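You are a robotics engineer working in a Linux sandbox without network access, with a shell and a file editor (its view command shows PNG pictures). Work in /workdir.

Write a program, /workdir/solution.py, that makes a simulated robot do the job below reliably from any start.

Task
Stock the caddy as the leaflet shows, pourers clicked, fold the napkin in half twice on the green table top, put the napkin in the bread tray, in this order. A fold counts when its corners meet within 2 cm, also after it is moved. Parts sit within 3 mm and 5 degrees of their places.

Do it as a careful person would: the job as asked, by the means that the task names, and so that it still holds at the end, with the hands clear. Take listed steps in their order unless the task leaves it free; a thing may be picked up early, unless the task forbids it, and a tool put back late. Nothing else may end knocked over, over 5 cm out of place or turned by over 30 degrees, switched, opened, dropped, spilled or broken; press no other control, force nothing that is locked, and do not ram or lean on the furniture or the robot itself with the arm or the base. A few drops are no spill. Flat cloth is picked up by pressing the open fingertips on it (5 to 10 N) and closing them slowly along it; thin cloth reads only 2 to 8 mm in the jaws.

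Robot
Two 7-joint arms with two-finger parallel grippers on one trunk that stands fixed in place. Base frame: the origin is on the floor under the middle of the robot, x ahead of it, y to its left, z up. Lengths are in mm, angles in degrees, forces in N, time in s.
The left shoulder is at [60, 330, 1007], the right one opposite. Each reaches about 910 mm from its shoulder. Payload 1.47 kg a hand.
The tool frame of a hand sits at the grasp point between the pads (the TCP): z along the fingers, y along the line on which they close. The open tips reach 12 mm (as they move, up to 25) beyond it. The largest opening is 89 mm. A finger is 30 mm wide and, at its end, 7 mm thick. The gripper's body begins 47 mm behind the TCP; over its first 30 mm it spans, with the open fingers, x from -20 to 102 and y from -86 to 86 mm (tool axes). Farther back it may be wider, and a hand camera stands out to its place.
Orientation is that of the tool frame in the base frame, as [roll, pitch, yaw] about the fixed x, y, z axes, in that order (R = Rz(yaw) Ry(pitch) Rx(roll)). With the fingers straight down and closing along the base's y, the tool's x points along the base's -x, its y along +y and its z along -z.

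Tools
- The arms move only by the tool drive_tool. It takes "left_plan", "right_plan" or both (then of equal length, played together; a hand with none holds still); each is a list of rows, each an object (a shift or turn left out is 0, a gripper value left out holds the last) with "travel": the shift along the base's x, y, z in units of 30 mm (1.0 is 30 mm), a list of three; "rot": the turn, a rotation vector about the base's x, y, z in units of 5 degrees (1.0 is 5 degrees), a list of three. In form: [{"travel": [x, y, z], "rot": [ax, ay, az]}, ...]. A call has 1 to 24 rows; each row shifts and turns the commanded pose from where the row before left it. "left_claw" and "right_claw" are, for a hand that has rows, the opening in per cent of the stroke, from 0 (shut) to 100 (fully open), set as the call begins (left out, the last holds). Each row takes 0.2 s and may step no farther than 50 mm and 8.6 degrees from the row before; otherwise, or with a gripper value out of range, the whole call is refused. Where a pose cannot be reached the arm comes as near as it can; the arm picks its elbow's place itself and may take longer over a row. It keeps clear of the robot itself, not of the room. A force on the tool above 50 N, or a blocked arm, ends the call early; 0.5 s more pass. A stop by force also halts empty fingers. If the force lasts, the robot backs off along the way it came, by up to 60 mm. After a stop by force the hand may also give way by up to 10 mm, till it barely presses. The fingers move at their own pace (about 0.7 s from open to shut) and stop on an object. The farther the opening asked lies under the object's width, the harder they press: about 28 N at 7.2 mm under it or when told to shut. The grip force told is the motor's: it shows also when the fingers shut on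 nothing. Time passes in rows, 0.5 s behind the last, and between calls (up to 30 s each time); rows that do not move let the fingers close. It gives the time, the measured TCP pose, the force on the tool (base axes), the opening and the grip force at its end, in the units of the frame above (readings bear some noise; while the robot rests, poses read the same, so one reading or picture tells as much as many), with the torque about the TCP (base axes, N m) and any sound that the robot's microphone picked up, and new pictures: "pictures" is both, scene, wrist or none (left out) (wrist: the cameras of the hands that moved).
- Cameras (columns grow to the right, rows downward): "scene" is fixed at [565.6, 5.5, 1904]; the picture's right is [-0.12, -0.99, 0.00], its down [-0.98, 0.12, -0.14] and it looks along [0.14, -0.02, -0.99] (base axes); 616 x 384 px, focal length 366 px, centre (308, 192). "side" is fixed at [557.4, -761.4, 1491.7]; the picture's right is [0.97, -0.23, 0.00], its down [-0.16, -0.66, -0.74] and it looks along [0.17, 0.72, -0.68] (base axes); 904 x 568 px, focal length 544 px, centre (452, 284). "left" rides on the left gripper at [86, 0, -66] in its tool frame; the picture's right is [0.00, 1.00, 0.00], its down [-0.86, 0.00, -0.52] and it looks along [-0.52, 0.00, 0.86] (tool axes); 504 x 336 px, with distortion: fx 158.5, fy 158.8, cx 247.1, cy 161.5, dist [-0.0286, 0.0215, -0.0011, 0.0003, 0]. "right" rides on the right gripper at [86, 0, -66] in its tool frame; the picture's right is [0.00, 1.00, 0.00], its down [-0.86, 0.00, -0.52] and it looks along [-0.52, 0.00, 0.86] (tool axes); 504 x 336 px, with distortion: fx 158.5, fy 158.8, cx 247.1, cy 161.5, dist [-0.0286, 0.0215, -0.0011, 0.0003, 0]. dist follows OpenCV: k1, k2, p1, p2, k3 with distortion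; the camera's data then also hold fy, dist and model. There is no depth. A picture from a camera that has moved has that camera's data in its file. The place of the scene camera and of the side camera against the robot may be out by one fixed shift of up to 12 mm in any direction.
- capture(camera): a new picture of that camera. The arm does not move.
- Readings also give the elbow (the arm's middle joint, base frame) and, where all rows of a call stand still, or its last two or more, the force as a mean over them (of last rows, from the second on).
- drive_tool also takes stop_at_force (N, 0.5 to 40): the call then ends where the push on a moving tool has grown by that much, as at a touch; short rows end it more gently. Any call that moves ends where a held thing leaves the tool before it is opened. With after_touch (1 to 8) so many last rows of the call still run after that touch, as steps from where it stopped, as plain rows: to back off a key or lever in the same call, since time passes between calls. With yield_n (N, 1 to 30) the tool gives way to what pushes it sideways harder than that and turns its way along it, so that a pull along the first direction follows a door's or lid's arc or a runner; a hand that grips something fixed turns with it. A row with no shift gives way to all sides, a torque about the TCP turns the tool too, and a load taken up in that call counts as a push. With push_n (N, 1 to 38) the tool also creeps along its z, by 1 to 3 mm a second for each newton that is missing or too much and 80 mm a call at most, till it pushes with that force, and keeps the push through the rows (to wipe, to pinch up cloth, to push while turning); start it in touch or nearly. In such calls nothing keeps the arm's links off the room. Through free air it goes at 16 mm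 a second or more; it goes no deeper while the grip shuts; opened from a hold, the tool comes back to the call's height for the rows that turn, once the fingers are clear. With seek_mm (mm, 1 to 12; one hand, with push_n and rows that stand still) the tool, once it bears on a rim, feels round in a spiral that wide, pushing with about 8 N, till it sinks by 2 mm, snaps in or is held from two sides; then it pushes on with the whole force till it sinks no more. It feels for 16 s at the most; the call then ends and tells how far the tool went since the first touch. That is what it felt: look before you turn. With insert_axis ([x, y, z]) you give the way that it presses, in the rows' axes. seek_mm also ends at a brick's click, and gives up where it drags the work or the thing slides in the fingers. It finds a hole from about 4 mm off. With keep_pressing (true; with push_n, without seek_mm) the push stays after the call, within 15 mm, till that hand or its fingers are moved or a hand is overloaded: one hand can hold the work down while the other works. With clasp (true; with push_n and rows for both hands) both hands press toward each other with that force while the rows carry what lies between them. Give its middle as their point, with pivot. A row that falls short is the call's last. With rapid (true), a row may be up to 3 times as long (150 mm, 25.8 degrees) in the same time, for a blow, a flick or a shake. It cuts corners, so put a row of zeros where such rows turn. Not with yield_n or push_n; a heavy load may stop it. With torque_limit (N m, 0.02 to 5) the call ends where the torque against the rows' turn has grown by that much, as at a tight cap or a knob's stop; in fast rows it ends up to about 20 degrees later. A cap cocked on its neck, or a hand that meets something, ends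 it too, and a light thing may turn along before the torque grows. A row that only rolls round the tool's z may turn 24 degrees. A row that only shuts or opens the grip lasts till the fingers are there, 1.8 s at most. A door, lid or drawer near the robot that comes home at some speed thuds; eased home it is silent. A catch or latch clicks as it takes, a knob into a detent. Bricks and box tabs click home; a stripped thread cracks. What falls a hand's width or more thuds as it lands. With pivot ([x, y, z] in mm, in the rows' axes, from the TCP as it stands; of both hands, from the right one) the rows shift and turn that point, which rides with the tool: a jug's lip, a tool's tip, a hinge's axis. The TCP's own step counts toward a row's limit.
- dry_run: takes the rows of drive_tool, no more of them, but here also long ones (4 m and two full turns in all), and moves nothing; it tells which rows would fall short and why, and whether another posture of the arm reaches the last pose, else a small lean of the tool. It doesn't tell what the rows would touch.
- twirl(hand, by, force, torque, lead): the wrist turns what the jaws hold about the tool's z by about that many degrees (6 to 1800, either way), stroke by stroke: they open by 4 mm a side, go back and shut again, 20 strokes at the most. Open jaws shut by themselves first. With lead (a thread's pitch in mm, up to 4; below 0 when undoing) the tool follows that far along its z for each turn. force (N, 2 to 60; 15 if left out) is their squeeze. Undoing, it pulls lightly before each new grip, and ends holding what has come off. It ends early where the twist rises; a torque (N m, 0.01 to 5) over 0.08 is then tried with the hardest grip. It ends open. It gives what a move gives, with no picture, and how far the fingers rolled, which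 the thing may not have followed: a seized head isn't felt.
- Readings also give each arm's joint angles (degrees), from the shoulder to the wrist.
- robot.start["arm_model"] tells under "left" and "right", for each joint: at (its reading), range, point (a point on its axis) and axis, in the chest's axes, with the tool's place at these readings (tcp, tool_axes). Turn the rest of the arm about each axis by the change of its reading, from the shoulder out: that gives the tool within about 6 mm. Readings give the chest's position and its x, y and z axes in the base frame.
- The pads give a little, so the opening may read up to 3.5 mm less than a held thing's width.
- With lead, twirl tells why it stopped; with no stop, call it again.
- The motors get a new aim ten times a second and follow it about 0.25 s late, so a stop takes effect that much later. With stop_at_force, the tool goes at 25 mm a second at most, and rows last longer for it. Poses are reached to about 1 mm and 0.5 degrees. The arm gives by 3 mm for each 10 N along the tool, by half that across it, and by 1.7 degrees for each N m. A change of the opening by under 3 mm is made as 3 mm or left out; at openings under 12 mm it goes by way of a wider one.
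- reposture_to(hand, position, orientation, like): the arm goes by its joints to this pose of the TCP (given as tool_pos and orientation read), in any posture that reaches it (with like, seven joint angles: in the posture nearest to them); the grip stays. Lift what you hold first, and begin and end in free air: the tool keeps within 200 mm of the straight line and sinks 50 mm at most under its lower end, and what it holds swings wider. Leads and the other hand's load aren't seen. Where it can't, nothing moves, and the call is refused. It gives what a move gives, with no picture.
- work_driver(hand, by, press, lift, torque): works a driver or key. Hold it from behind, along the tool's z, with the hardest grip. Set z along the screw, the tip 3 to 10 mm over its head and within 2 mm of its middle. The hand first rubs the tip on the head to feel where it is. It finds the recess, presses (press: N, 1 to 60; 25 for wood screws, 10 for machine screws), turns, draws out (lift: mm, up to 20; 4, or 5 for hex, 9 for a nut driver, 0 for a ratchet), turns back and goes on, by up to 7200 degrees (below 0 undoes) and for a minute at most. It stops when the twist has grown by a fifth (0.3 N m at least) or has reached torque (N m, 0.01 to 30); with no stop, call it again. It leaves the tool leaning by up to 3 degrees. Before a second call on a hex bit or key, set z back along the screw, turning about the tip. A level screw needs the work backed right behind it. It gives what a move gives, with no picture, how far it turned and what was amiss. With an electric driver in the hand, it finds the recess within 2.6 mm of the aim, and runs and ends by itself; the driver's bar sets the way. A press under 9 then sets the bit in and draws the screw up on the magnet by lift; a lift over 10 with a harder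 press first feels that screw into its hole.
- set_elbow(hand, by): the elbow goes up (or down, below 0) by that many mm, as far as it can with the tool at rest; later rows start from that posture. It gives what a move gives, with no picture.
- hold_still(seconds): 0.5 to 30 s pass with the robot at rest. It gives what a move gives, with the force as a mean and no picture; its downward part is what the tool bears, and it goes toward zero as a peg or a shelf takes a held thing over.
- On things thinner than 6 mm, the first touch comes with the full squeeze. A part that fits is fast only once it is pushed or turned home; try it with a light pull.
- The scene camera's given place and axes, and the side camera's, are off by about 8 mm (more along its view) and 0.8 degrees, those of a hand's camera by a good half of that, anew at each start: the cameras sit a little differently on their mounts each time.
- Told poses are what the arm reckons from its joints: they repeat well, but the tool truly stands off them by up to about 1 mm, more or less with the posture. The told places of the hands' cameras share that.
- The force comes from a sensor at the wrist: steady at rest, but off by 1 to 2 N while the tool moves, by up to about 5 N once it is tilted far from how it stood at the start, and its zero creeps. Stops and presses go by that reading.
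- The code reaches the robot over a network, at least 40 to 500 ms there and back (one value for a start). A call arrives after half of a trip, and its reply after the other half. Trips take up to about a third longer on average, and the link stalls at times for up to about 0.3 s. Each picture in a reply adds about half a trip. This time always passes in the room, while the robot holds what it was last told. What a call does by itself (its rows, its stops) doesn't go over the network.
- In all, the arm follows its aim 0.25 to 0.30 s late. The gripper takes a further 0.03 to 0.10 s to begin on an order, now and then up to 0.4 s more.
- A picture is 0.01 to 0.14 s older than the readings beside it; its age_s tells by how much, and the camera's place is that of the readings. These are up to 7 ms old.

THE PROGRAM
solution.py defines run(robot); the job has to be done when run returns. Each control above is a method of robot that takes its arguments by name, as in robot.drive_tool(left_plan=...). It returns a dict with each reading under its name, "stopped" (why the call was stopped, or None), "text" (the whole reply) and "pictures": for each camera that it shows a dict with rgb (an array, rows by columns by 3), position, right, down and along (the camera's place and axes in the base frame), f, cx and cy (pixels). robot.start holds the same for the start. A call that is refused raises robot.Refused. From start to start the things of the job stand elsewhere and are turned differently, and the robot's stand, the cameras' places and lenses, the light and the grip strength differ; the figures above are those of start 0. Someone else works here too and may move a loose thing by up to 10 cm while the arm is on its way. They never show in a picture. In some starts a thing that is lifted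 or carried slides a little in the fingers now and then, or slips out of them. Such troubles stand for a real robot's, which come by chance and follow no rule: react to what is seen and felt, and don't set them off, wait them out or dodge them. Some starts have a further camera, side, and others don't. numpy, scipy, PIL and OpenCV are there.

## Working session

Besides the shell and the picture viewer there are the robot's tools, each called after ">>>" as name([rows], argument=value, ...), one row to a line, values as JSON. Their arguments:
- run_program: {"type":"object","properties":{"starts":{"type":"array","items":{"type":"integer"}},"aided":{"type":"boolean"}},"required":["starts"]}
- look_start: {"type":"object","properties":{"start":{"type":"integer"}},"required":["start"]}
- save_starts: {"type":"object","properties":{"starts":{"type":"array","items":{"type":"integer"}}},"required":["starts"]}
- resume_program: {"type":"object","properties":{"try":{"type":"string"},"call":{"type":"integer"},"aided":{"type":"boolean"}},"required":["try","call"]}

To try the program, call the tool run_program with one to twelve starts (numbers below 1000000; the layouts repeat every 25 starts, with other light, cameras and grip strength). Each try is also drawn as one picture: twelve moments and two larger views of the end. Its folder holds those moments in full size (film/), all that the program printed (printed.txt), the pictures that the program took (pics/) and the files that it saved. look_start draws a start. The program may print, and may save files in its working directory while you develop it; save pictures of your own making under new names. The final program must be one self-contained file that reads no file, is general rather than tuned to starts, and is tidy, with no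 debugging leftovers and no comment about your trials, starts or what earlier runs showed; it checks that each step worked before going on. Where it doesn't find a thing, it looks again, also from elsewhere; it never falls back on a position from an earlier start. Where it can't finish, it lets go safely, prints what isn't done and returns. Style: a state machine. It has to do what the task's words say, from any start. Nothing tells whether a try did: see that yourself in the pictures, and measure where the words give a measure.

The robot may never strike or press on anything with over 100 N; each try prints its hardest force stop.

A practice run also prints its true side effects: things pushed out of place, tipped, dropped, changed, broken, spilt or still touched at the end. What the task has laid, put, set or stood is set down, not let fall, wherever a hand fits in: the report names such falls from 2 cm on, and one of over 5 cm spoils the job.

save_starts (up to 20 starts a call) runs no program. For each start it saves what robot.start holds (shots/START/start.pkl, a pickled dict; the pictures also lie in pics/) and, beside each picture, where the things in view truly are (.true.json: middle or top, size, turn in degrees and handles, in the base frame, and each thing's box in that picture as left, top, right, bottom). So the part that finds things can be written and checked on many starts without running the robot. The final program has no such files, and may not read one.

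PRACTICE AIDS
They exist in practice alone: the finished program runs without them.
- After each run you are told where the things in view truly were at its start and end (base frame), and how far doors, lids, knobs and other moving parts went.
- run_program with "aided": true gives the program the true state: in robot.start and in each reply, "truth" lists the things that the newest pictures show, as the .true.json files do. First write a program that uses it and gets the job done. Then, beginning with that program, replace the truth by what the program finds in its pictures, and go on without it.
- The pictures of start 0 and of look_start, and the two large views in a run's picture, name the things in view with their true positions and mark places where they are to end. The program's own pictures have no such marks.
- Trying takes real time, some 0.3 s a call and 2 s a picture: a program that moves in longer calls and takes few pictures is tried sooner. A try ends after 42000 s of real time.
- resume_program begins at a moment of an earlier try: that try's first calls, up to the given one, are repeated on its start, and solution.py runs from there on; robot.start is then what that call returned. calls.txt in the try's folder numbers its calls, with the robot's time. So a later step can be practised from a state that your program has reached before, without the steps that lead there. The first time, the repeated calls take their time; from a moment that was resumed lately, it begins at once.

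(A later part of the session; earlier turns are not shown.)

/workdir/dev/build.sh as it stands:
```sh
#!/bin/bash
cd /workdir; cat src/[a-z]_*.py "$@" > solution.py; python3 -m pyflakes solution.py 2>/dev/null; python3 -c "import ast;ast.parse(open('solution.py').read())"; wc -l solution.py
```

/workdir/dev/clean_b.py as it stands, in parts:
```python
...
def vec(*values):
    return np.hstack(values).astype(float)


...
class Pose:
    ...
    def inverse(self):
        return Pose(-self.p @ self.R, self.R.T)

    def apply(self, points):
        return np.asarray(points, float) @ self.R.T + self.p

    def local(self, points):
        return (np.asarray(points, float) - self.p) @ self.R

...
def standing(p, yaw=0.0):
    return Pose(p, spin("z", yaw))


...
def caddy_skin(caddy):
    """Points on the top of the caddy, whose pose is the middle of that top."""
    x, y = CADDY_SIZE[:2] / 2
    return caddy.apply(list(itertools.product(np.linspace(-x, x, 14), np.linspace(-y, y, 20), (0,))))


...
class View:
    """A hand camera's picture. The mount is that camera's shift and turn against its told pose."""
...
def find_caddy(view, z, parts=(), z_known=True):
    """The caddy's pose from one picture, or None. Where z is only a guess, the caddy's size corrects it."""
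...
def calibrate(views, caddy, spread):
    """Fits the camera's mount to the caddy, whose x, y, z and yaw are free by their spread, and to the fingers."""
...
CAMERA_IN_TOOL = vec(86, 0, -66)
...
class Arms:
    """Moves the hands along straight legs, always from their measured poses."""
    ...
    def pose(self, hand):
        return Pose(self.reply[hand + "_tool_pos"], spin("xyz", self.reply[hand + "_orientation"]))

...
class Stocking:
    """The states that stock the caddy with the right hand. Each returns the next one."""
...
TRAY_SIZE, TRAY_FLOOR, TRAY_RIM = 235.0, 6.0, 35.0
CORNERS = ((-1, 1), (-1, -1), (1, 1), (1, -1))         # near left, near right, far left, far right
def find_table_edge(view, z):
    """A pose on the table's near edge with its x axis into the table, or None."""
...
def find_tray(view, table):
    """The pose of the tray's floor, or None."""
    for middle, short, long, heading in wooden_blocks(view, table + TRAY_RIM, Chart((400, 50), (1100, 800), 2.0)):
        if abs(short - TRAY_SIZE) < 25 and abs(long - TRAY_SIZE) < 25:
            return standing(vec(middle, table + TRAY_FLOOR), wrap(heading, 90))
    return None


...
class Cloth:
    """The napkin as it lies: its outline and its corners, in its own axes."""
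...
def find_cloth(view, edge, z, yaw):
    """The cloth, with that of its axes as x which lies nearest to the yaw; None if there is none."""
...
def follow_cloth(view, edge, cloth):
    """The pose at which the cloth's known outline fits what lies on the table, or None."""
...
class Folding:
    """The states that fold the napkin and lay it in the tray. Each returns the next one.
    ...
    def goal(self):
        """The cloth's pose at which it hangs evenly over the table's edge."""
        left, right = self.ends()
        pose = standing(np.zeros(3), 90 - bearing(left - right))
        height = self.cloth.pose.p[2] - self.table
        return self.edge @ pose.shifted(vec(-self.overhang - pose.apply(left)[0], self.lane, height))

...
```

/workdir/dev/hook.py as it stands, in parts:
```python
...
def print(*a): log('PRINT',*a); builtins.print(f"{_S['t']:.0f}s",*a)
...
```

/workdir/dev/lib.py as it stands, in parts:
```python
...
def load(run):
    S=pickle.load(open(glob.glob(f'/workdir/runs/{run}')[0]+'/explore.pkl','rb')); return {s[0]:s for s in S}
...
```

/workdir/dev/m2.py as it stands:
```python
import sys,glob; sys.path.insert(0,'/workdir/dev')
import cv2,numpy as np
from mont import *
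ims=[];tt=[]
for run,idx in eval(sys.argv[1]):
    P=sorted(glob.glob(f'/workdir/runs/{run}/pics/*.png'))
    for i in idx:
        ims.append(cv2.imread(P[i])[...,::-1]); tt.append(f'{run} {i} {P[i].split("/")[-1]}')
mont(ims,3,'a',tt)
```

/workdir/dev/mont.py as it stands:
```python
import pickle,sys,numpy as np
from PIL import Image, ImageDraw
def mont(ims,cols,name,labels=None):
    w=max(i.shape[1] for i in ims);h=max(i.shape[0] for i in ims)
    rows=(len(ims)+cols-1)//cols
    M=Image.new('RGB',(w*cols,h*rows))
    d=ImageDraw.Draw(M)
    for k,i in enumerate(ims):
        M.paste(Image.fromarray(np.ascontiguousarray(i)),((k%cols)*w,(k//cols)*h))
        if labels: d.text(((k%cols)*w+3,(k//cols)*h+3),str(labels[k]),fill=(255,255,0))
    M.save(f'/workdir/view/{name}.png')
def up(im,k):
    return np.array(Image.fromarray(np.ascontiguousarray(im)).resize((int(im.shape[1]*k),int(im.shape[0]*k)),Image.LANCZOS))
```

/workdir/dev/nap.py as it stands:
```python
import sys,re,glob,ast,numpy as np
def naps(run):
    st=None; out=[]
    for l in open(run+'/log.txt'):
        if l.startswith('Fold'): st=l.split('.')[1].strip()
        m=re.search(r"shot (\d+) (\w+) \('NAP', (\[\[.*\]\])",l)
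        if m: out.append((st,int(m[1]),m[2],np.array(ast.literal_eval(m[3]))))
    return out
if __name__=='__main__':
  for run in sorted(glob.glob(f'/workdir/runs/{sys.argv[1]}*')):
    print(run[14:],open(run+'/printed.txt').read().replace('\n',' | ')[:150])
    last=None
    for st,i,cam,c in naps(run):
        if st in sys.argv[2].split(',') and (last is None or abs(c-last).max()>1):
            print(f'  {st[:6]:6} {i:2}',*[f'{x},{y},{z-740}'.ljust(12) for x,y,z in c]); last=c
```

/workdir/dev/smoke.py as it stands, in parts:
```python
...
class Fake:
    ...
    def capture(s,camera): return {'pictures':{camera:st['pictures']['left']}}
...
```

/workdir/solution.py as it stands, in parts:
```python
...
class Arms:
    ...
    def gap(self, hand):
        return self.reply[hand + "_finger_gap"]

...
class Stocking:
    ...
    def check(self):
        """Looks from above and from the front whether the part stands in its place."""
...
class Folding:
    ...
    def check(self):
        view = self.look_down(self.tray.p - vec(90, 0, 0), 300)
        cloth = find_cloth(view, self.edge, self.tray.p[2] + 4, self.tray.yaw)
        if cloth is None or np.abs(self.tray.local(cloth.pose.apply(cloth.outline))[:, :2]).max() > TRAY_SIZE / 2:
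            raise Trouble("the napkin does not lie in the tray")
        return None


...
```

```bash
cd /workdir; cat dev/mkfold.py; echo ----; cat dev/_fold.py; echo ----; cat dev/lay.py; echo ---; tail -60 runs/024_start118/solution.py; cat runs/024_start118/printed.txt | cut -c1-200; cat runs/028_start157/calls.txt | tail -45
```

```text
"""mkfold.py RUN FOLD 'python lines' -> dev/_fold.py : continue at lay_flap"""
import sys,re,numpy as np
run,fold,extra=sys.argv[1],int(sys.argv[2]),open(sys.argv[3]).read()
L=open(f'/workdir/runs/{run}/log.txt').read().split('\n')
def nums(l): return [float(x) for x in re.findall(r'-?\d+\.?\d*',l)]
cal=[nums(l) for l in L if l.startswith('    calibrate')]
edge=[nums(l) for l in L if l.startswith('    edge')][-1]
i=[k for k,l in enumerate(L) if l.startswith('Folding.raise_flap')][fold]
holds=nums([l for l in L[:i] if l.startswith('    holds')][-1]); fol=nums([l for l in L[:i] if l.startswith('    follow')][-1])
side=np.mean(nums([l for l in L if l.startswith('    cloth')][0])[4:6])
print('resume at call',nums(L[i+1])[0])
open('/workdir/dev/_fold.py','w').write(f'''
{extra}
def run(robot):
    arms = Arms(robot); st = Stocking(arms); f = Folding(arms, st)
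    arms.mounts = dict(right=vec({cal[0][:6]}), left=vec({cal[-1][:6]}))
    st.caddy = standing({cal[0][6:9]}, {cal[0][9]})
    f.edge = standing({edge[:3]}, {edge[3]}); f.folds={fold}; f.side={side}; f.lane={fol[1]}
    f.holds = dict(left=vec({holds[:3]}), right=vec({holds[3:]}))
    f.far = dict(left=vec(f.side-109,{fol[-3]},1+f.folds), right=vec(f.side-109,{fol[-1]},1+f.folds))
    state = f.lay_flap
    for n in range(STATES):
        state = state()
        if not state: break
''')
----

STATES=1
SHARE=0.5; LEAD={'left':(0,2,4),'right':(5,5,5)}; TRAIL=(0,0,0)
_ff=Folding.flap_frame
def _frame(self):
    fr=_ff(self)
    if self.folds==0:
        own=self.edge.apply((self.holds['left']+self.holds['right'])/2)
        fr.p[1]+= (1-SHARE)*(own[1]-fr.p[1])
    return fr
Folding.flap_frame=_frame
def _swing(self, legs, step):
    self.k=getattr(self,'k',-1)+1; k=min(self.k,2)
    frame, lean = self.flap_frame(), None if self.folds else 0
    lead={h:LEAD[h][k] if self.folds==0 else 0 for h in SIDES}
    tr={'left':TRAIL[k] if self.folds==0 and self.k<3 else 0,'right':0}
    self.arms.move_both({hand: [self.tips_at(hand, vec(x + lead[hand], side * (self.span / 2 - 1), z), tilt+tr[hand], lean, frame)
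                                for x, z, tilt in legs] for hand, side in SIDES.items()}, step=step)
Folding.swing=_swing

def run(robot):
    arms = Arms(robot); st = Stocking(arms); f = Folding(arms, st)
    arms.mounts = dict(right=vec([0.14, -6.04, -3.24, -0.1, -0.41, 0.16]), left=vec([-0.26, 0.42, -0.8, -0.1, 0.16, -0.26]))
    st.caddy = standing([810.91, -225.73, 759.51], -0.15)
    f.edge = standing([493.99, 0.0, 737.51], 0.04); f.folds=0; f.side=345.515; f.lane=91.0
    f.holds = dict(left=vec([-15.88, 252.19, 1.0]), right=vec([-16.51, -61.31, 1.0]))
    f.far = dict(left=vec(f.side-109,261.0,1+f.folds), right=vec(f.side-109,-83.0,1+f.folds))
    state = f.lay_flap
    for n in range(STATES):
        state = state()
        if not state: break
----
import sys,glob; sys.path.insert(0,'/workdir/dev')
from nap import naps
run=sorted(glob.glob('/workdir/runs/*'))[-1] if len(sys.argv)<2 else glob.glob('/workdir/runs/'+sys.argv[1])[0]
print(run); last=None
for st,i,cam,c in naps(run):
    if st in('lay_flap','carry') and cam!='right': print(st,c.tolist())
---
        return self.smooth

    def smooth(self):
        """Strokes over the corners with the shut fingertips, as they may have stayed standing up."""
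        self.arms.move("left", *self.stroke, step=15, gap=0)
        return self.check

    def check(self):
        view = self.look_down(self.tray.p - vec(90, 0, 0), 300)
        cloth = find_cloth(view, self.edge, self.tray.p[2] + 4, self.tray.yaw)
        if cloth is None or np.abs(self.tray.local(cloth.pose.apply(cloth.outline))[:, :2]).max() > TRAY_SIZE / 2:
            raise Trouble("the napkin does not lie in the tray")
        return None


# ---------------------------------------------------------------- the job

def park(arms):
    """Takes both hands straight up, clear of everything."""
    for hand in SHOULDERS:
        here = arms.pose(hand)
        if here.p[2] < rest_pose(hand).p[2] - 120:
            arms.move(hand, here.at_height(rest_pose(hand).p[2] - 60))


def run(robot):
    arms = Arms(robot)
    stocking = Stocking(arms)
    jobs = [stocking, Folding(arms, stocking)]
    try:
        while jobs:
            state = jobs[0].begin
            while state:
                state = state()
            jobs.pop(0)
        print("The caddy is stocked, and the napkin lies folded in the bread tray.")
    except (Trouble, robot.Refused) as trouble:
        print(f"Stopped: {trouble}. Not done:", ", ".join(item for job in jobs for item in job.undone()))
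        jobs[0].let_go()
    park(arms)
def run(robot):
    arms = Arms(robot); f = Folding(arms, Stocking(arms)); f.folds=2; f.edge=standing((495,0,739))
    frame=standing((742,435,745),0)
    def nap(s): print(s,np.array([t['own_corners'] for t in robot.capture(camera='scene')['truth'] if t['name']=='napkin'],int).tolist())
    nap(arms.pose('left').p.round())
    f.holds={'left':vec(-20,arms.pose('left').p[1],5)}
    half,aside,depth=86,-44,17
    length = 2 * half - depth + max(abs(aside) - 20, 0) / 2
    f.reach_each(f.over_edge(-3, 45), f.over_edge(45, 140, 35), f.over_edge(100, length + 60, 28), step=22)
    def at(x, y, z): return f.tips_at("left", vec(x, y, z), 28, frame=frame)
    first, last = vec(half + 16, -20), vec(depth - half + 6, aside)
    arms.move("left", at(*first, length + 55), step=25); arms.stay('left',rows=2); nap('top')
    back = last - 10 * vec(1, 0.4)
    way = [at(*(first + share * (back - first)), height * length) for share, height in ((0, 1.04), (0.34, 0.9), (0.66, 0.66), (0.87, 0.34))]
    arms.move("left", *way, step=15); nap('55')
    arms.move("left", at(*back,12), step=15); nap('back')
    arms.move("left", at(*last, 12), step=8); nap('last')
    arms.move("left", at(*(last+(10,6)), 12), step=8); nap('further')
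    arms.stay("left", gap=20)
    arms.shift("left", -45 * arms.pose("left").R[:, 2], step=15); nap('off')
[469.  57. 776.] [[[467, 15, 767], [472, 18, 773], [473, 21, 776], [480, 34, 744]]]
top [[[828, 373, 980], [834, 376, 984], [836, 379, 987], [833, 393, 955]]]
55 [[[677, 347, 817], [683, 351, 820], [684, 354, 823], [682, 368, 791]]]
back [[[652, 346, 770], [658, 349, 775], [662, 353, 778], [662, 364, 747]]]
last [[[659, 351, 768], [668, 351, 775], [680, 358, 780], [671, 366, 747]]]
further [[[668, 360, 767], [679, 358, 774], [693, 367, 781], [680, 373, 747]]]
off [[[663, 348, 748], [670, 348, 750], [669, 352, 758], [670, 350, 747]]]
400 581.6 s drive_tool
401 582.9 s drive_tool
402 586.5 s drive_tool
403 589.9 s drive_tool
404 592.0 s reposture_to
405 594.5 s drive_tool
406 594.8 s capture
407 596.7 s drive_tool
408 599.5 s drive_tool
409 600.7 s drive_tool
410 604.0 s drive_tool
411 605.2 s drive_tool
412 606.8 s drive_tool
413 609.6 s reposture_to
414 611.7 s drive_tool
415 612.0 s capture
416 615.3 s drive_tool
417 617.3 s drive_tool
418 618.5 s drive_tool
419 619.5 s drive_tool
420 620.6 s drive_tool
421 623.0 s drive_tool
422 626.6 s reposture_to
423 628.6 s drive_tool
424 628.9 s capture
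425 630.2 s drive_tool
426 633.0 s drive_tool
427 633.3 s capture
428 637.4 s reposture_to
429 639.7 s drive_tool
430 641.1 s drive_tool
431 642.3 s drive_tool
432 645.5 s drive_tool
433 649.7 s drive_tool
434 650.9 s drive_tool
435 656.2 s drive_tool
436 657.6 s drive_tool
437 659.6 s drive_tool
438 661.2 s drive_tool
439 666.3 s drive_tool
440 667.5 s drive_tool
441 669.8 s reposture_to
442 672.1 s drive_tool
443 672.3 s capture
444 673.7 s drive_tool
```

```bash
cd /workdir; cat dev/nap.py; for r in runs/020_*; do echo == $r; tac $r/log.txt | awk '{print} /Folding.take/{exit}' | tac | grep "NAP\|holds\|gap" | python3 -c "
import sys,re,numpy as np
out=[];g=None
for l in sys.stdin:
    m=re.search(r'l \d+  \[(.*?)\].* gap (\S+)',l)
    if m: p=np.array(m.group(1).split(','),float); g=m.group(2)
    m=re.search(r'(\[\[.*?\]\])',l)
    if m and 'NAP' in l:
        c=np.array(eval(m.group(1))); print('  gap',g,'tcp',p.round().astype(int),'c-tcp',(c-p.round().astype(int)).tolist() if float(g)<20 else (c-c[1]).tolist())
"; done 2>&1 | cut -c1-150
```

```text
import sys,re,glob,ast,numpy as np
def naps(run):
    st=None; out=[]
    for l in open(run+'/log.txt'):
        if l.startswith('Fold'): st=l.split('.')[1].strip()
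        m=re.search(r"shot (\d+) (\w+) \('NAP', (\[\[.*\]\])",l)
        if m: out.append((st,int(m[1]),m[2],np.array(ast.literal_eval(m[3]))))
    return out
if __name__=='__main__':
  for run in sorted(glob.glob(f'/workdir/runs/{sys.argv[1]}*')):
    print(run[14:],open(run+'/printed.txt').read().replace('\n',' | ')[:150])
    last=None
    for st,i,cam,c in naps(run):
        if st in sys.argv[2].split(',') and (last is None or abs(c-last).max()>1):
            print(f'  {st[:6]:6} {i:2}',*[f'{x},{y},{z-740}'.ljust(12) for x,y,z in c]); last=c
== runs/020_start75
  gap 3.2 tcp [473  42 779] c-tcp [[-1, -41, -8], [5, -39, -2], [4, -35, -1], [4, -40, -15]]
  gap 3.2 tcp [853 416 984] c-tcp [[6, -42, -7], [12, -39, -3], [11, -35, -3], [10, -41, -15]]
  gap 3.2 tcp [685 367 778] c-tcp [[5, -41, -6], [10, -39, -3], [10, -34, -2], [7, -40, -16]]
  gap 3.2 tcp [693 373 779] c-tcp [[6, -42, -7], [9, -40, -4], [10, -35, -3], [6, -40, -17]]
  gap 20.5 tcp [673 369 919] c-tcp [[-6, 1, 0], [0, 0, 0], [-1, 8, 2], [1, 2, -1]]
  gap 88.9 tcp [631 421 939] c-tcp [[-6, 1, 0], [0, 0, 0], [-1, 8, 2], [1, 2, -1]]
== runs/020_start76
  gap 3.2 tcp [468  56 773] c-tcp [[4, -43, -8], [3, -44, -5], [5, -36, -4], [14, -45, -21]]
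  gap 3.2 tcp [788 429 986] c-tcp [[-1, -43, -8], [-1, -43, -5], [1, -35, -4], [6, -45, -22]]
  gap 3.2 tcp [608 428 778] c-tcp [[-1, -43, -8], [-1, -44, -5], [2, -36, -4], [6, -45, -21]]
  gap 3.2 tcp [618 430 777] c-tcp [[-1, -41, -7], [-2, -43, -5], [2, -35, -4], [4, -44, -20]]
  gap 20.0 tcp [598 432 916] c-tcp [[-2, 4, -1], [0, 0, 0], [1, 9, 1], [12, -1, -1]]
  gap 88.7 tcp [568 459 937] c-tcp [[-2, 4, -1], [0, 0, 0], [1, 9, 1], [12, -1, -1]]
== runs/020_start77
  gap 3.1 tcp [470  47 776] c-tcp [[4, -42, -6], [7, -43, -8], [4, -40, 1], [8, -43, -16]]
  gap 3.1 tcp [845 476 979] c-tcp [[22, -36, -8], [25, -36, -10], [22, -33, -1], [27, -36, -17]]
  gap 3.6 tcp [704 377 780] c-tcp [[22, -36, -9], [25, -36, -11], [22, -32, -1], [25, -36, -19]]
  gap 3.6 tcp [711 386 778] c-tcp [[22, -36, -8], [25, -36, -11], [21, -33, -1], [24, -36, -18]]
  gap 19.6 tcp [692 375 917] c-tcp [[29, -33, -170], [34, -32, -169], [27, -30, -168], [36, -31, -170]]
  gap 88.8 tcp [628 451 937] c-tcp [[-5, -1, -1], [0, 0, 0], [-7, 2, 1], [2, 1, -1]]
== runs/020_start78
  gap 3.3 tcp [471  50 778] c-tcp [[5, -40, -7], [6, -43, -6], [6, -33, -3], [7, -41, -16]]
  gap 3.3 tcp [857 443 984] c-tcp [[13, -38, -7], [15, -40, -7], [13, -31, -4], [13, -40, -16]]
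  gap 3.3 tcp [693 381 779] c-tcp [[13, -38, -7], [14, -41, -8], [13, -31, -4], [13, -40, -18]]
  gap 3.3 tcp [701 388 779] c-tcp [[13, -39, -8], [14, -41, -8], [13, -32, -5], [13, -40, -18]]
  gap 20.1 tcp [681 383 918] c-tcp [[-12, 5, -1], [0, 0, 0], [-4, 11, 2], [-2, 3, -1]]
  gap 88.8 tcp [634 440 938] c-tcp [[-12, 5, -1], [0, 0, 0], [-4, 11, 2], [-2, 3, -1]]
== runs/020_start79
  gap 3.2 tcp [470  58 775] c-tcp [[4, -42, -8], [5, -46, -7], [5, -41, -2], [8, -45, -16]]
  gap 3.2 tcp [806 415 983] c-tcp [[-3, -42, -9], [-2, -46, -8], [-1, -41, -4], [0, -46, -17]]
  gap 3.2 tcp [632 422 778] c-tcp [[-3, -43, -9], [-4, -47, -8], [-1, -42, -3], [-3, -46, -18]]
  gap 3.2 tcp [642 423 777] c-tcp [[-2, -43, -10], [-3, -46, -8], [-1, -41, -3], [-2, -45, -18]]
  gap 20.0 tcp [621 426 917] c-tcp [[-3, 6, 0], [0, 0, 0], [0, 5, 2], [1, 3, 0]]
  gap 88.8 tcp [590 448 938] c-tcp [[-3, 6, 0], [0, 0, 0], [0, 5, 2], [1, 3, 0]]
== runs/020_start80
  gap 3.2 tcp [471  56 776] c-tcp [[6, -40, -11], [10, -38, -4], [7, -35, 0], [7, -40, -20]]
  gap 3.2 tcp [839 522 981] c-tcp [[28, -28, -7], [26, -26, -6], [24, -25, -2], [19, -33, -21]]
  gap 3.2 tcp [700 419 778] c-tcp [[27, -30, -8], [25, -28, -6], [23, -26, -2], [24, -32, -20]]
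  gap 3.2 tcp [707 427 778] c-tcp [[27, -29, -8], [25, -27, -7], [23, -25, -2], [22, -32, -20]]
  gap 20.0 tcp [688 418 918] c-tcp [[-2, -3, -2], [0, 0, 0], [-5, 3, 1], [5, -1, -2]]
  gap 88.7 tcp [623 496 938] c-tcp [[-2, -3, -2], [0, 0, 0], [-5, 3, 1], [5, -1, -2]]
== runs/020_start81
  gap 3.2 tcp [470  52 776] c-tcp [[2, -38, -4], [3, -44, -3], [4, -37, -3], [6, -41, -18]]
  gap 3.2 tcp [728 381 984] c-tcp [[-31, -21, -4], [-36, -25, -4], [-30, -23, -4], [-31, -27, -17]]
  gap 3.2 tcp [616 517 777] c-tcp [[-31, -21, -4], [-37, -25, -4], [-30, -23, -4], [-33, -25, -18]]
  gap 3.2 tcp [624 510 777] c-tcp [[-31, -21, -4], [-37, -25, -3], [-29, -23, -4], [-33, -22, -18]]
  gap 20.5 tcp [613 527 917] c-tcp [[5, 8, 0], [0, 0, 0], [7, 2, 2], [7, -1, 0]]
  gap 88.9 tcp [566 469 937] c-tcp [[5, 8, 0], [0, 0, 0], [7, 2, 2], [7, -1, 0]]
== runs/020_start82
  gap 3.2 tcp [472  43 777] c-tcp [[3, -39, -6], [5, -43, -6], [6, -38, -2], [5, -40, -17]]
  gap 3.2 tcp [815 387 983] c-tcp [[-19, -34, -7], [-20, -39, -8], [-16, -36, -5], [-22, -31, -20]]
  gap 3.2 tcp [656 462 778] c-tcp [[-19, -33, -7], [-21, -38, -8], [-17, -35, -4], [-20, -33, -19]]
  gap 3.2 tcp [667 459 778] c-tcp [[-20, -33, -7], [-22, -38, -8], [-17, -35, -4], [-21, -33, -18]]
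  gap 20.0 tcp [649 471 918] c-tcp [[-3, 10, -1], [0, 0, 0], [1, 6, 1], [0, 6, -1]]
  gap 88.8 tcp [619 453 937] c-tcp [[-3, 10, -1], [0, 0, 0], [1, 6, 1], [0, 6, -1]]
== runs/020_start83
  gap 9.7 tcp [472  50 781] c-tcp [[11, -41, -8], [13, -34, -6], [14, -35, -14], [5, -35, -39]]
  gap 2.2 tcp [729 376 978] c-tcp [[-128, -104, -229], [-116, -104, -229], [-13, -23, -26], [-123, -81, -231]]
  gap 2.2 tcp [629 513 780] c-tcp [[-11, -244, -39], [34, -258, -37], [-13, -23, -25], [-11, -232, -39]]
  gap 2.2 tcp [636 506 778] c-tcp [[-18, -237, -37], [31, -250, -36], [-14, -23, -25], [-18, -225, -37]]
  gap 20.2 tcp [626 524 917] c-tcp [[-52, 13, 0], [0, 0, 0], [-71, 257, 6], [-52, 25, 0]]
  gap 88.9 tcp [571 466 939] c-tcp [[-52, 13, 0], [0, 0, 0], [-71, 257, 6], [-52, 25, 0]]
== runs/020_start84
  gap 3.1 tcp [472  59 776] c-tcp [[3, -40, -2], [6, -42, -4], [7, -39, -2], [10, -45, -19]]
  gap 3.1 tcp [856 418 987] c-tcp [[2, -40, -4], [5, -43, -6], [7, -39, -4], [8, -46, -20]]
  gap 3.1 tcp [676 396 778] c-tcp [[2, -40, -4], [4, -41, -6], [6, -37, -5], [7, -44, -20]]
  gap 3.1 tcp [686 402 778] c-tcp [[3, -41, -3], [5, -42, -6], [7, -38, -4], [5, -44, -20]]
  gap 20.1 tcp [665 401 918] c-tcp [[-8, 4, 0], [0, 0, 0], [2, 3, 1], [7, -1, -1]]
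  gap 88.7 tcp [633 438 938] c-tcp [[-8, 4, 0], [0, 0, 0], [2, 3, 1], [7, -1, -1]]
== runs/020_start85
  gap 3.2 tcp [473  53 778] c-tcp [[1, -41, -7], [7, -39, -4], [7, -36, -1], [5, -39, -14]]
  gap 3.2 tcp [742 412 984] c-tcp [[-8, -41, -6], [-2, -40, -5], [-1, -38, -3], [-5, -40, -13]]
  gap 3.2 tcp [568 425 778] c-tcp [[-9, -39, -7], [-6, -38, -7], [-2, -36, -4], [-7, -38, -15]]
  gap 3.2 tcp [578 428 778] c-tcp [[-11, -38, -8], [-4, -39, -6], [-2, -36, -4], [-9, -37, -16]]
  gap 20.1 tcp [557 433 918] c-tcp [[-8, 4, 0], [0, 0, 0], [0, 5, 2], [-3, 4, -1]]
  gap 88.7 tcp [529 450 939] c-tcp [[-8, 4, 0], [0, 0, 0], [0, 5, 2], [-3, 4, -1]]
== runs/020_start86
  gap 3.3 tcp [470  51 778] c-tcp [[7, -44, -8], [11, -40, -6], [9, -39, -2], [7, -43, -19]]
  gap 3.3 tcp [819 474 984] c-tcp [[21, -39, -9], [25, -34, -8], [22, -33, -3], [20, -39, -18]]
  gap 3.3 tcp [664 386 779] c-tcp [[19, -39, -11], [24, -34, -9], [22, -32, -5], [19, -38, -20]]
  gap 3.3 tcp [671 394 779] c-tcp [[19, -40, -11], [24, -34, -9], [23, -33, -5], [18, -39, -20]]
  gap 20.1 tcp [653 386 918] c-tcp [[-7, -2, -1], [0, 0, 0], [-1, 1, 2], [-2, -1, -2]]
  gap 88.8 tcp [598 457 938] c-tcp [[-7, -2, -1], [0, 0, 0], [-1, 1, 2], [-2, -1, -2]]
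```

```bash
cd /workdir; cat runs/028_start160/pics/544_left.json; ls runs/028_start160/pics | grep png | head -14 | tr '\n' ' '; cat > dev/recon.py <<'E'
"""recon.py RUN -> dev/_state_RUN.py : Folding state at the last `take`, from the saved pictures"""
exec(open('/workdir/dev/lib.py').read())
run=sys.argv[1]; P=sorted(glob.glob(f'/workdir/runs/{run}/pics/*.png'))
def view(f,mount=np.zeros(6)):
    j=json.load(open(f[:-3]+'json')); j=dict(j.get('camera',j) if isinstance(j.get('camera'),dict) else j); j['rgb']=cv2.imread(f)[...,::-1]
    u,_,vt=np.linalg.svd(np.column_stack([j['right'],j['down'],j['along']])); cam=Pose(j['position'],u@vt)
    a=np.radians(31); C=Pose(CAMERA_IN_TOOL,np.column_stack([(0,1,0),(-np.cos(a),0,-np.sin(a)),(-np.sin(a),0,np.cos(a))]))
    return View(j,mount,cam@C.inverse(),88.8)
R=[f for f in P if 'right' in f]; L=[f for f in P if 'left' in f]
R=[f for f in R if not f.split('/')[-1].startswith('000')]; L=[f for f in L if not f.split('/')[-1].startswith('000')]
V=[view(f) for f in R[:5]]; caddy=find_caddy(V[0],762,z_known=False); mr,caddy,sh=calibrate(V,caddy,(20,20,20,5))
ml,_,sh2=calibrate([view(f) for f in L[:3]],caddy,(0.3,0.3,0.01,0.05)); table=caddy.p[2]-22
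edge=find_table_edge(view(L[3],ml),table); tray=find_tray(view(L[4],ml),table)
tr=tray.apply(np.column_stack([CORNERS,np.zeros(4)])*TRAY_SIZE/2); c=edge.local(caddy_skin(caddy))[:,1].max(); lane=min(c+222,(c+edge.local(tr)[:,1].min())/2)
k=max(i for i,f in enumerate(L) if abs(view(f).pose.p[2]-table-280)<6); cloth=find_cloth(view(L[k],ml),edge,table+5,edge.yaw)
F=Folding(None,None); F.edge,F.lane,F.cloth,F.folds=edge,lane,cloth,2
first=(cloth.pose.p.tolist(),cloth.pose.yaw)
for f in L[k+1:-2]:
    cloth.pose=F.goal(); cloth.pose=follow_cloth(view(f,ml),edge,cloth); print(f[-12:],edge.local(cloth.pose.apply(cloth.corners)).round(1).tolist())
tray=find_tray(view(L[-2],ml),table); print(sh,sh2,edge.p,tray.p,tray.yaw,cloth.size,lane)
open(f'/workdir/dev/_state_{run}.py','w').write(f'''
def restore(robot):
    arms=Arms(robot); st=Stocking(arms); f=Folding(arms,st)
    arms.mounts=dict(right=vec({mr.tolist()}),left=vec({ml.tolist()})); st.caddy=standing({caddy.p.tolist()},{caddy.yaw})
    f.edge=standing({edge.p.tolist()},{edge.yaw}); f.folds=2; f.side=344; f.lane={lane}; f.tray=standing({tray.p.tolist()},{tray.yaw})
    f.cloth=Cloth(standing({cloth.pose.p.tolist()},{cloth.pose.yaw}),np.array({cloth.outline.round(1).tolist()}),np.array({cloth.corners.tolist()}))
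    return f
''')
E
for s in 160 157 151 152 153 154 150 161 155 156 158 159; do echo $s; python3 dev/recon.py 028_start$s 2>&1 | tail -4; done
```

```text
{"position": [557.1, 447.7, 1081.0], "right": [0.0077, -1.0, 0.0004], "down": [-1.0, -0.0077, 0.0012], "along": [-0.0012, -0.0004, -1.0], "f": 158.5, "cx": 247.1, "cy": 161.5, "fy": 158.8, "dist": [-0.0286, 0.0215, -0.0011, 0.0003, 0], "model": "radial", "age_s": 0.069}000_left.png 000_right.png 000_scene.png 000_side.png 005_right.png 007_right.png 010_right.png 012_right.png 015_right.png 019_left.png 021_left.png 023_left.png 030_right.png 032_right.png 160
530_left.png [[152.2, 163.3, 5.0], [-22.9, 176.8, 5.0], [153.4, 0.8, 5.0], [-15.3, 2.4, 5.0]]
541_left.png [[154.2, 158.8, 5.0], [-20.2, 179.6, 5.0], [148.5, -3.7, 5.0], [-19.9, 5.0, 5.0]]
0.9726443768996961 0.9493464052287581 [495.47   0.   740.73] [656.05 449.16 746.73] -11.9293212890625 [168.49 171.79] 89.53078213981865
157
463_left.png [[157.2, 158.9, 5.0], [-17.7, 172.8, 5.0], [152.4, -9.5, 5.0], [-16.0, 0.3, 5.0]]
473_left.png [[153.6, 156.5, 5.0], [-20.9, 174.5, 5.0], [144.9, -11.8, 5.0], [-23.3, 2.0, 5.0]]
0.9818181818181818 0.9387254901960784 [496.09   0.   738.64] [746.42 452.87 744.64] -32.0053825378418 [170.32 172.04] 81.46477221721341
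151
466_left.png [[155.7, 164.5, 5.0], [-20.8, 187.7, 5.0], [148.4, -0.9, 5.0], [-22.1, 12.5, 5.0]]
0.9721800708143652 0.951797385620915 [495.29   0.   739.87] [697.11 457.45 745.87] -5.10216522216797 [170.07 174.41] 91.60949951433841
152
461_left.png [[154.9, 163.7, 5.0], [-22.3, 173.5, 5.0], [155.2, -10.8, 5.0], [-17.6, -1.3, 5.0]]
472_left.png [[155.1, 159.9, 5.0], [-21.8, 174.1, 5.0], [151.1, -14.6, 5.0], [-21.4, -0.8, 5.0]]
0.9721800708143652 0.9370915032679739 [494.9    0.   739.92] [759.13 447.75 745.92] 28.47420310974121 [174.62 175.07] 79.86525277518521
153
470_left.png [[157.8, 158.6, 5.0], [-19.0, 176.8, 5.0], [153.1, -7.9, 5.0], [-17.0, 2.5, 5.0]]
479_left.png [[156.1, 157.5, 5.0], [-20.4, 177.3, 5.0], [149.9, -9.0, 5.0], [-20.0, 3.0, 5.0]]
0.9671882887430591 0.9338235294117647 [495.63   0.   738.96] [765.39 439.98 744.96] 14.782724380493164 [170.09 173.96] 83.66525066095076
154
506_left.png [[157.6, 165.8, 5.0], [-18.8, 184.1, 5.0], [156.1, 0.8, 5.0], [-15.1, 7.6, 5.0]]
516_left.png [[155.4, 165.2, 5.0], [-20.7, 185.8, 5.0], [151.8, 0.2, 5.0], [-19.3, 9.3, 5.0]]
0.9696356275303644 0.9566993464052288 [496.9    0.   739.85] [721.56 445.92 745.85] -8.130104064941404 [170.7  174.01] 93.18746030270722
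150
459_left.png [[159.4, 149.6, 5.0], [-18.6, 169.9, 5.0], [152.0, -15.0, 5.0], [-18.3, -4.5, 5.0]]
469_left.png [[158.6, 147.7, 5.0], [-19.2, 169.7, 5.0], [149.5, -16.9, 5.0], [-20.6, -4.7, 5.0]]
0.9746063991874048 0.946078431372549 [495.48   0.   739.1 ] [759.09 419.97 745.1 ] 9.865806579589844 [169.52 174.61] 76.91988643022133
161
457_left.png [[155.6, 161.8, 5.0], [-21.2, 174.3, 5.0], [152.7, -8.2, 5.0], [-18.7, -1.3, 5.0]]
0.9756468797564688 0.9313725490196079 [494.83   0.   740.11] [728.01 455.48 746.11] 23.6705379486084 [172.75 174.25] 85.34995594902558
155
609_left.png [[154.0, 161.2, 5.0], [-21.0, 184.0, 5.0], [150.5, 0.7, 5.0], [-20.6, 8.9, 5.0]]
0.9242806663301363 0.9362745098039216 [495.72   0.   740.56] [750.44 496.75 746.56] 29.835540771484375 [167.67 173.56] 91.53150265184112
156
507_left.png [[157.5, 161.9, 5.0], [-20.8, 179.5, 5.0], [155.9, -1.2, 5.0], [-16.0, 4.7, 5.0]]
517_left.png [[157.9, 159.0, 5.0], [-19.9, 180.7, 5.0], [152.6, -4.0, 5.0], [-19.1, 5.7, 5.0]]
526_left.png [[155.9, 159.0, 5.0], [-22.0, 180.2, 5.0], [151.1, -4.0, 5.0], [-20.7, 5.3, 5.0]]
0.9696969696969697 0.9640522875816994 [495.     0.   738.22] [695.14 466.23 744.22] 32.7352294921875 [168.93 175.28] 87.87884170975028
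158
465_left.png [[155.5, 158.4, 5.0], [-19.7, 179.3, 5.0], [152.6, -5.6, 5.0], [-18.0, 3.2, 5.0]]
475_left.png [[153.3, 157.8, 5.0], [-21.8, 179.7, 5.0], [149.4, -6.2, 5.0], [-21.1, 3.6, 5.0]]
0.9737108190091001 0.9370915032679739 [495.47   0.   739.69] [701.47 463.39 745.69] 30.650669097900394 [170.04 173.03] 86.85992434974035
159
616_left.png [[153.2, 165.1, 5.0], [-21.0, 183.6, 5.0], [155.2, 2.6, 5.0], [-15.2, 9.3, 5.0]]
626_left.png [[153.6, 161.9, 5.0], [-19.8, 186.6, 5.0], [149.8, -0.6, 5.0], [-20.3, 12.1, 5.0]]
0.9757453259221829 0.9501633986928104 [495.41   0.   739.16] [761.   437.   745.16] 0.0 [168.29 172.57] 93.2600204786188
```

```bash
cd /workdir; cat > dev/_r.py <<'E'

_drive=Arms.drive
def drive(s,rows,gap=None,**k):
    r=_drive(s,rows,gap,**k)
    if WATCH[0]:
        T=[t for t in s.robot.capture(camera='side')['truth'] if t['name']=='napkin']
        if T:
            c=np.array(T[0]['own_corners']); p=s.pose('left').p
            print(p.round().astype(int).tolist(),'g',s.gap('left'),(c-p).round().astype(int).tolist(),'max',round(max(math.dist(a,b) for a in c for b in c)))
    return r
Arms.drive=drive; WATCH=[True]
def run(robot):
    f=restore(robot); state=f.take
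    while state and state!=f.check:
        print(state.__name__); state=state()
    WATCH[0]=False; f.check()
E
dev/build.sh dev/_state_028_start160.py dev/_r.py
```

```text
2033 solution.py
```

>>> resume_program(try="028_start160", call=494, aided=true)

```text
start 160: the program ran to its end; ended at 740 s after 27 calls; force stops 0; side effects: none; picture: runs/029_start160/film.png
truly, at the start (base frame, mm): oil bottle middle [704.0, -147.0, 790.0], turned -105.0 degrees; number stand middle [694.0, -216.0, 800.0], turned -94.0 degrees; vinegar bottle middle [686.0, -330.0, 790.0], turned -77.0 degrees; salt shaker middle [599.0, -95.0, 772.0], turned -77.0 degrees; toothpick pot middle [736.0, -406.0, 767.0], turned -81.0 degrees; pepper shaker middle [626.0, -204.0, 772.0], turned -115.0 degrees; toothpick cover middle [536.0, -270.0, 756.0], turned -80.0 degrees; table number middle [586.0, -377.0, 769.0], turned -59.0 degrees; pourer middle [540.0, -77.0, 760.0], turned -75.0 degrees; pourer middle [624.0, -270.0, 760.0], turned -121.0 degrees; napkin middle [735.0, 99.0, 740.0], its own corners [[561.0, 279.0, 741.0], [559.0, -65.0, 741.0], [900.0, -73.0, 741.0], [903.0, 270.0, 741.0]], 100% lying open; green table top top [925.0, 100.0, 740.0], turned -90.0 degrees; bread tray top [658.0, 450.0, 746.0], turned -102.0 degrees; cruet caddy middle [810.0, -225.0, 751.0], turned -90.0 degrees
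truly, at the end (base frame, mm): oil bottle middle [838.0, -164.0, 798.0], turned -137.0 degrees; number stand middle [837.0, -225.0, 808.0], turned -102.0 degrees; vinegar bottle middle [838.0, -286.0, 798.0], turned -58.0 degrees; salt shaker middle [778.0, -166.0, 780.0], turned -110.0 degrees; pepper shaker middle [778.0, -285.0, 780.0], turned -118.0 degrees; toothpick cover middle [779.0, -225.0, 792.0], turned -87.0 degrees; table number middle [838.0, -225.0, 879.0], turned -90.0 degrees; pourer middle [838.0, -164.0, 858.0], turned -139.0 degrees; pourer middle [838.0, -286.0, 858.0], turned -114.0 degrees; napkin middle [653.0, 444.0, 750.0], its own corners [[563.0, 386.0, 749.0], [565.0, 387.0, 752.0], [564.0, 395.0, 754.0], [564.0, 388.0, 748.0]], 26% lying open; green table top top [925.0, 100.0, 740.0], turned -90.0 degrees; bread tray top [658.0, 450.0, 746.0], turned -102.0 degrees; bread tray middle [658.0, 450.0, 757.0], turned -102.0 degrees
take
[477, 47, 760] g 60.1 [[-4, -40, -24], [-1, -37, -22], [-2, -28, -20], [2, -37, -30]] max 14
[479, 46, 764] g 4.3 [[3, -40, -11], [2, -36, -8], [2, -28, -1], [9, -22, -24]] max 25
[471, 48, 780] g 3.1 [[3, -40, -11], [4, -36, -5], [2, -28, 0], [9, -19, -31]] max 33
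carry
[584, 47, 984] g 3.1 [[1, -40, -10], [3, -36, -5], [2, -27, -1], [1, -19, -31]] max 31
[740, 411, 984] g 3.1 [[-8, -38, -10], [-6, -35, -6], [-4, -26, 0], [-4, -17, -32]] max 32
[739, 411, 984] g 3.1 [[-8, -38, -10], [-5, -35, -6], [-3, -27, 0], [-3, -17, -32]] max 33
[563, 422, 782] g 3.7 [[-9, -37, -12], [-5, -34, -5], [-3, -27, -1], [1, -20, -35]] max 35
[583, 428, 779] g 3.1 [[-11, -36, -13], [-4, -35, -6], [-4, -27, 0], [-2, -19, -32]] max 33
[584, 428, 777] g 20.5 [[-17, -37, -16], [-15, -38, -11], [-14, -31, -7], [-10, -23, -30]] max 25
[563, 432, 818] g 20.5 [[0, -46, -69], [2, -45, -66], [1, -37, -64], [1, -44, -70]] max 10
smooth
[558, 408, 918] g 0.0 [[5, -22, -169], [7, -21, -166], [6, -13, -164], [6, -20, -170]] max 10
```

```bash
cd /workdir; for r in runs/020_* runs/019_* runs/018_*; do [ -f $r/log.txt ] && echo $r $(tac $r/log.txt | awk '{print} /Folding.take/{exit}' | tac | awk '/Folding.carry/{exit} {print}' | grep -o "gap [0-9.]*" | tr '\n' ' '); done; python3 dev/m2.py "[('029_start160',[4,5,6,10,11,12])]"; ls runs/029_start160/pics | grep png | tr '\n' ' '
```

```text
runs/020_start75 gap 88.6 gap 59.8 gap 3.6 gap 3.2
runs/020_start76 gap 88.4 gap 59.7 gap 3.5 gap 3.2
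runs/020_start77 gap 88.5 gap 59.6 gap 3.6 gap 3.1
runs/020_start78 gap 88.8 gap 59.7 gap 3.3 gap 3.3
runs/020_start79 gap 88.4 gap 59.6 gap 3.2 gap 3.2
runs/020_start80 gap 88.4 gap 59.6 gap 3.2 gap 3.2
runs/020_start81 gap 88.6 gap 59.8 gap 3.6 gap 3.2
runs/020_start82 gap 88.4 gap 59.5 gap 3.2 gap 3.2
runs/020_start83 gap 88.9 gap 60.1 gap 10.1 gap 32.4 gap 10.4 gap 32.4 gap 10.1 gap 9.7
runs/020_start84 gap 88.7 gap 59.8 gap 3.1 gap 3.1
runs/020_start85 gap 88.4 gap 59.7 gap 3.2 gap 3.2
runs/020_start86 gap 88.4 gap 59.7 gap 3.6 gap 3.3
runs/019_start55 gap 88.8 gap 0.0 gap 44.8 gap 45.1 gap 1.6 gap 1.6 gap 1.6 gap 1.6 gap 1.6 gap 1.6 gap 1.6 gap 1.6 gap 1.6 gap 1.6 gap 1.6 gap 1.6 gap 1.6 gap 1.6 gap 1.6 gap 1.6 gap 1.6 gap 15.7 gap 15.7 gap 15.7 gap 15.7 gap 15.7 gap 15.7 gap 88.3 gap 88.3 gap 88.3 gap 29.7 gap 29.7
runs/019_start63 gap 88.8 gap 59.6 gap 3.3 gap 3.3
runs/019_start64 gap 88.8 gap 44.9 gap 49.7 gap 49.7 gap 1.2 gap 2.0 gap 1.2 gap 2.0 gap 1.2 gap 2.0 gap 0.8 gap 2.0 gap 0.8 gap 2.0 gap 0.0 gap 2.0 gap 30.0 gap 30.0 gap 30.0 gap 30.0 gap 30.0 gap 30.0 gap 88.8 gap 88.8 gap 88.8 gap 29.6 gap 30.0
runs/019_start65 gap 88.4 gap 59.6 gap 4.4 gap 3.2
runs/019_start66 gap 88.8 gap 60.1 gap 4.0 gap 2.3
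runs/019_start67 gap 88.8 gap 60.0 gap 4.4 gap 3.2
runs/019_start68 gap 88.3 gap 59.5 gap 3.2 gap 3.2
runs/019_start69 gap 88.8 gap 59.7 gap 3.9 gap 3.3
runs/019_start71 gap 88.9 gap 60.1 gap 3.5 gap 3.3
runs/019_start72 gap 88.9 gap 0.0 gap 44.9 gap 44.5 gap 1.6 gap 1.6 gap 1.6 gap 1.6 gap 1.6 gap 1.6 gap 1.6 gap 1.6 gap 1.6 gap 1.6 gap 1.6 gap 1.6 gap 1.6 gap 1.6 gap 1.6 gap 1.6 gap 1.6 gap 15.6 gap 15.6 gap 15.6 gap 15.6 gap 15.6 gap 15.6 gap 88.9 gap 88.9 gap 88.9 gap 30.0 gap 29.6
runs/019_start73 gap 30.0 gap 30.0
runs/019_start74 gap 88.4 gap 59.5 gap 3.2 gap 3.2
547_side.png 549_side.png 551_side.png 553_side.png 555_side.png 557_side.png 560_side.png 562_side.png 564_side.png 566_side.png 568_side.png 572_left.png Traceback (most recent call last):
  File "/workdir/dev/m2.py", line 8, in <module>
    ims.append(cv2.imread(P[i])[...,::-1]); tt.append(f'{run} {i} {P[i].split("/")[-1]}')
                          ~^^^
IndexError: list index out of range
```

```bash
cd /workdir; for r in runs/019_start{63,65,66,67,68,69,71,74} runs/020_start{75,76,80,84,85}; do echo == $r; tac $r/log.txt | awk '{print} /Folding.follow/{exit}' | tac | grep "NAP\|holds\|gap\|follow " | python3 -c "
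import sys,re,numpy as np
g=None;n=0
for l in sys.stdin:
    m=re.search(r'l \d+  \[(.*?)\].* gap (\S+)',l)
    if m: p=np.array(m.group(1).split(','),float); g=m.group(2)
    m=re.search(r'(\[\[.*?\]\])',l)
    if m and 'NAP' in l:
        c=np.array(eval(m.group(1)))
        if n==0: print('  lying',(c-(495,0,740)).tolist()); n=1
        elif float(g)<20 and n==1: print('  gap',g,(c-p.round().astype(int)).tolist()); n=2
print('  end',(c-c[1]).tolist())
"; done 2>&1 | cut -c1-150; python3 - <<'E'
import cv2,glob,numpy as np
f=sorted(glob.glob('/workdir/runs/029_start160/pics/*_side.png'))
print(cv2.imread(f[0]).shape)
cv2.imwrite('/workdir/view/a.png',cv2.imread(f[1]))
E
```

```text
== runs/019_start63
  lying [[-18, 8, 0], [-17, 16, 1], [-20, 17, 2], [-15, 8, -5]]
  gap 3.3 [[8, -43, -11], [9, -36, -8], [8, -33, -1], [9, -42, -18]]
  end [[-2, -6, -1], [0, 0, 0], [-3, 2, 1], [0, -4, -2]]
== runs/019_start65
  lying [[-14, 1, -1], [-15, 3, 0], [-20, 9, 1], [-12, -2, -1]]
  gap 3.2 [[6, -46, -9], [6, -43, -6], [5, -38, -3], [5, -47, -14]]
  end [[-3, -1, -1], [0, 0, 0], [-2, 5, 4], [-9, -1, -2]]
== runs/019_start66
  lying [[-11, 6, -4], [-16, 11, -5], [-31, 37, -3], [26, -9, 1]]
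  gap 2.3 [[8, -64, -23], [2, -59, -19], [-7, -34, -2], [44, -77, -36]]
  end [[1, -6, -1], [0, 0, 0], [-28, 15, -1], [150, 106, -1]]
== runs/019_start67
  lying [[-23, 17, -2], [-16, 18, 1], [-20, 18, 2], [-16, 15, -10]]
  gap 3.2 [[-3, -42, -9], [7, -42, -4], [5, -40, 2], [10, -24, -36]]
  end [[-9, 3, -6], [0, 0, 0], [-4, 2, 3], [-8, 3, -6]]
== runs/019_start68
  lying [[-19, 16, -2], [-17, 14, -1], [-20, 20, 2], [-14, 14, -2]]
  gap 3.2 [[3, -39, -8], [4, -42, -9], [6, -37, -2], [5, -40, -18]]
  end [[-7, 5, 0], [0, 0, 0], [-2, 6, 4], [-5, 4, 0]]
== runs/019_start69
  lying [[-24, 22, -8], [-19, 18, 0], [-22, 25, 1], [-17, 20, -10]]
  gap 3.3 [[4, -36, -6], [5, -42, -6], [4, -36, 0], [3, -36, -21]]
  end [[-3, 4, -1], [0, 0, 0], [-6, 7, 1], [4, 3, -1]]
== runs/019_start71
  lying [[-20, 14, -1], [-18, 11, 1], [-17, 23, 3], [-1, 7, 1]]
  gap 3.3 [[5, -40, -9], [3, -42, -4], [5, -31, -4], [13, -46, -20]]
  end [[-1, 2, -2], [0, 0, 0], [-2, 13, 1], [15, -2, -2]]
== runs/019_start74
  lying [[-20, 13, -3], [-18, 12, 0], [-21, 17, 0], [-15, 13, -3]]
  gap 3.2 [[0, -39, -12], [6, -41, -7], [6, -37, -2], [5, -40, -18]]
  end [[-6, 1, 0], [0, 0, 0], [-5, 4, 2], [0, 2, -1]]
== runs/020_start75
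  lying [[-21, 0, -2], [-20, 1, 1], [-21, 7, 2], [-12, 0, -1]]
  gap 3.2 [[-1, -41, -8], [5, -39, -2], [4, -35, -1], [4, -40, -15]]
  end [[-6, 1, 0], [0, 0, 0], [-1, 8, 2], [1, 2, -1]]
== runs/020_start76
  lying [[-20, 12, 0], [-21, 12, 1], [-19, 20, 3], [-3, 9, 1]]
  gap 3.2 [[4, -43, -8], [3, -44, -5], [5, -36, -4], [14, -45, -21]]
  end [[-2, 4, -1], [0, 0, 0], [1, 9, 1], [12, -1, -1]]
== runs/020_start80
  lying [[-23, 16, -4], [-19, 18, 0], [-21, 21, 1], [-14, 15, -9]]
  gap 3.2 [[6, -40, -11], [10, -38, -4], [7, -35, 0], [7, -40, -20]]
  end [[-2, -3, -2], [0, 0, 0], [-5, 3, 1], [5, -1, -2]]
== runs/020_start84
  lying [[-23, 17, 0], [-17, 16, 1], [-15, 19, 4], [-5, 11, 1]]
  gap 3.1 [[3, -40, -2], [6, -42, -4], [7, -39, -2], [10, -45, -19]]
  end [[-8, 4, 0], [0, 0, 0], [2, 3, 1], [7, -1, -1]]
== runs/020_start85
  lying [[-20, 11, -3], [-18, 12, 1], [-17, 15, 2], [-14, 12, -2]]
  gap 3.2 [[1, -41, -7], [7, -39, -4], [7, -36, -1], [5, -39, -14]]
  end [[-8, 4, 0], [0, 0, 0], [0, 5, 2], [-3, 4, -1]]
(568, 904, 3)
```

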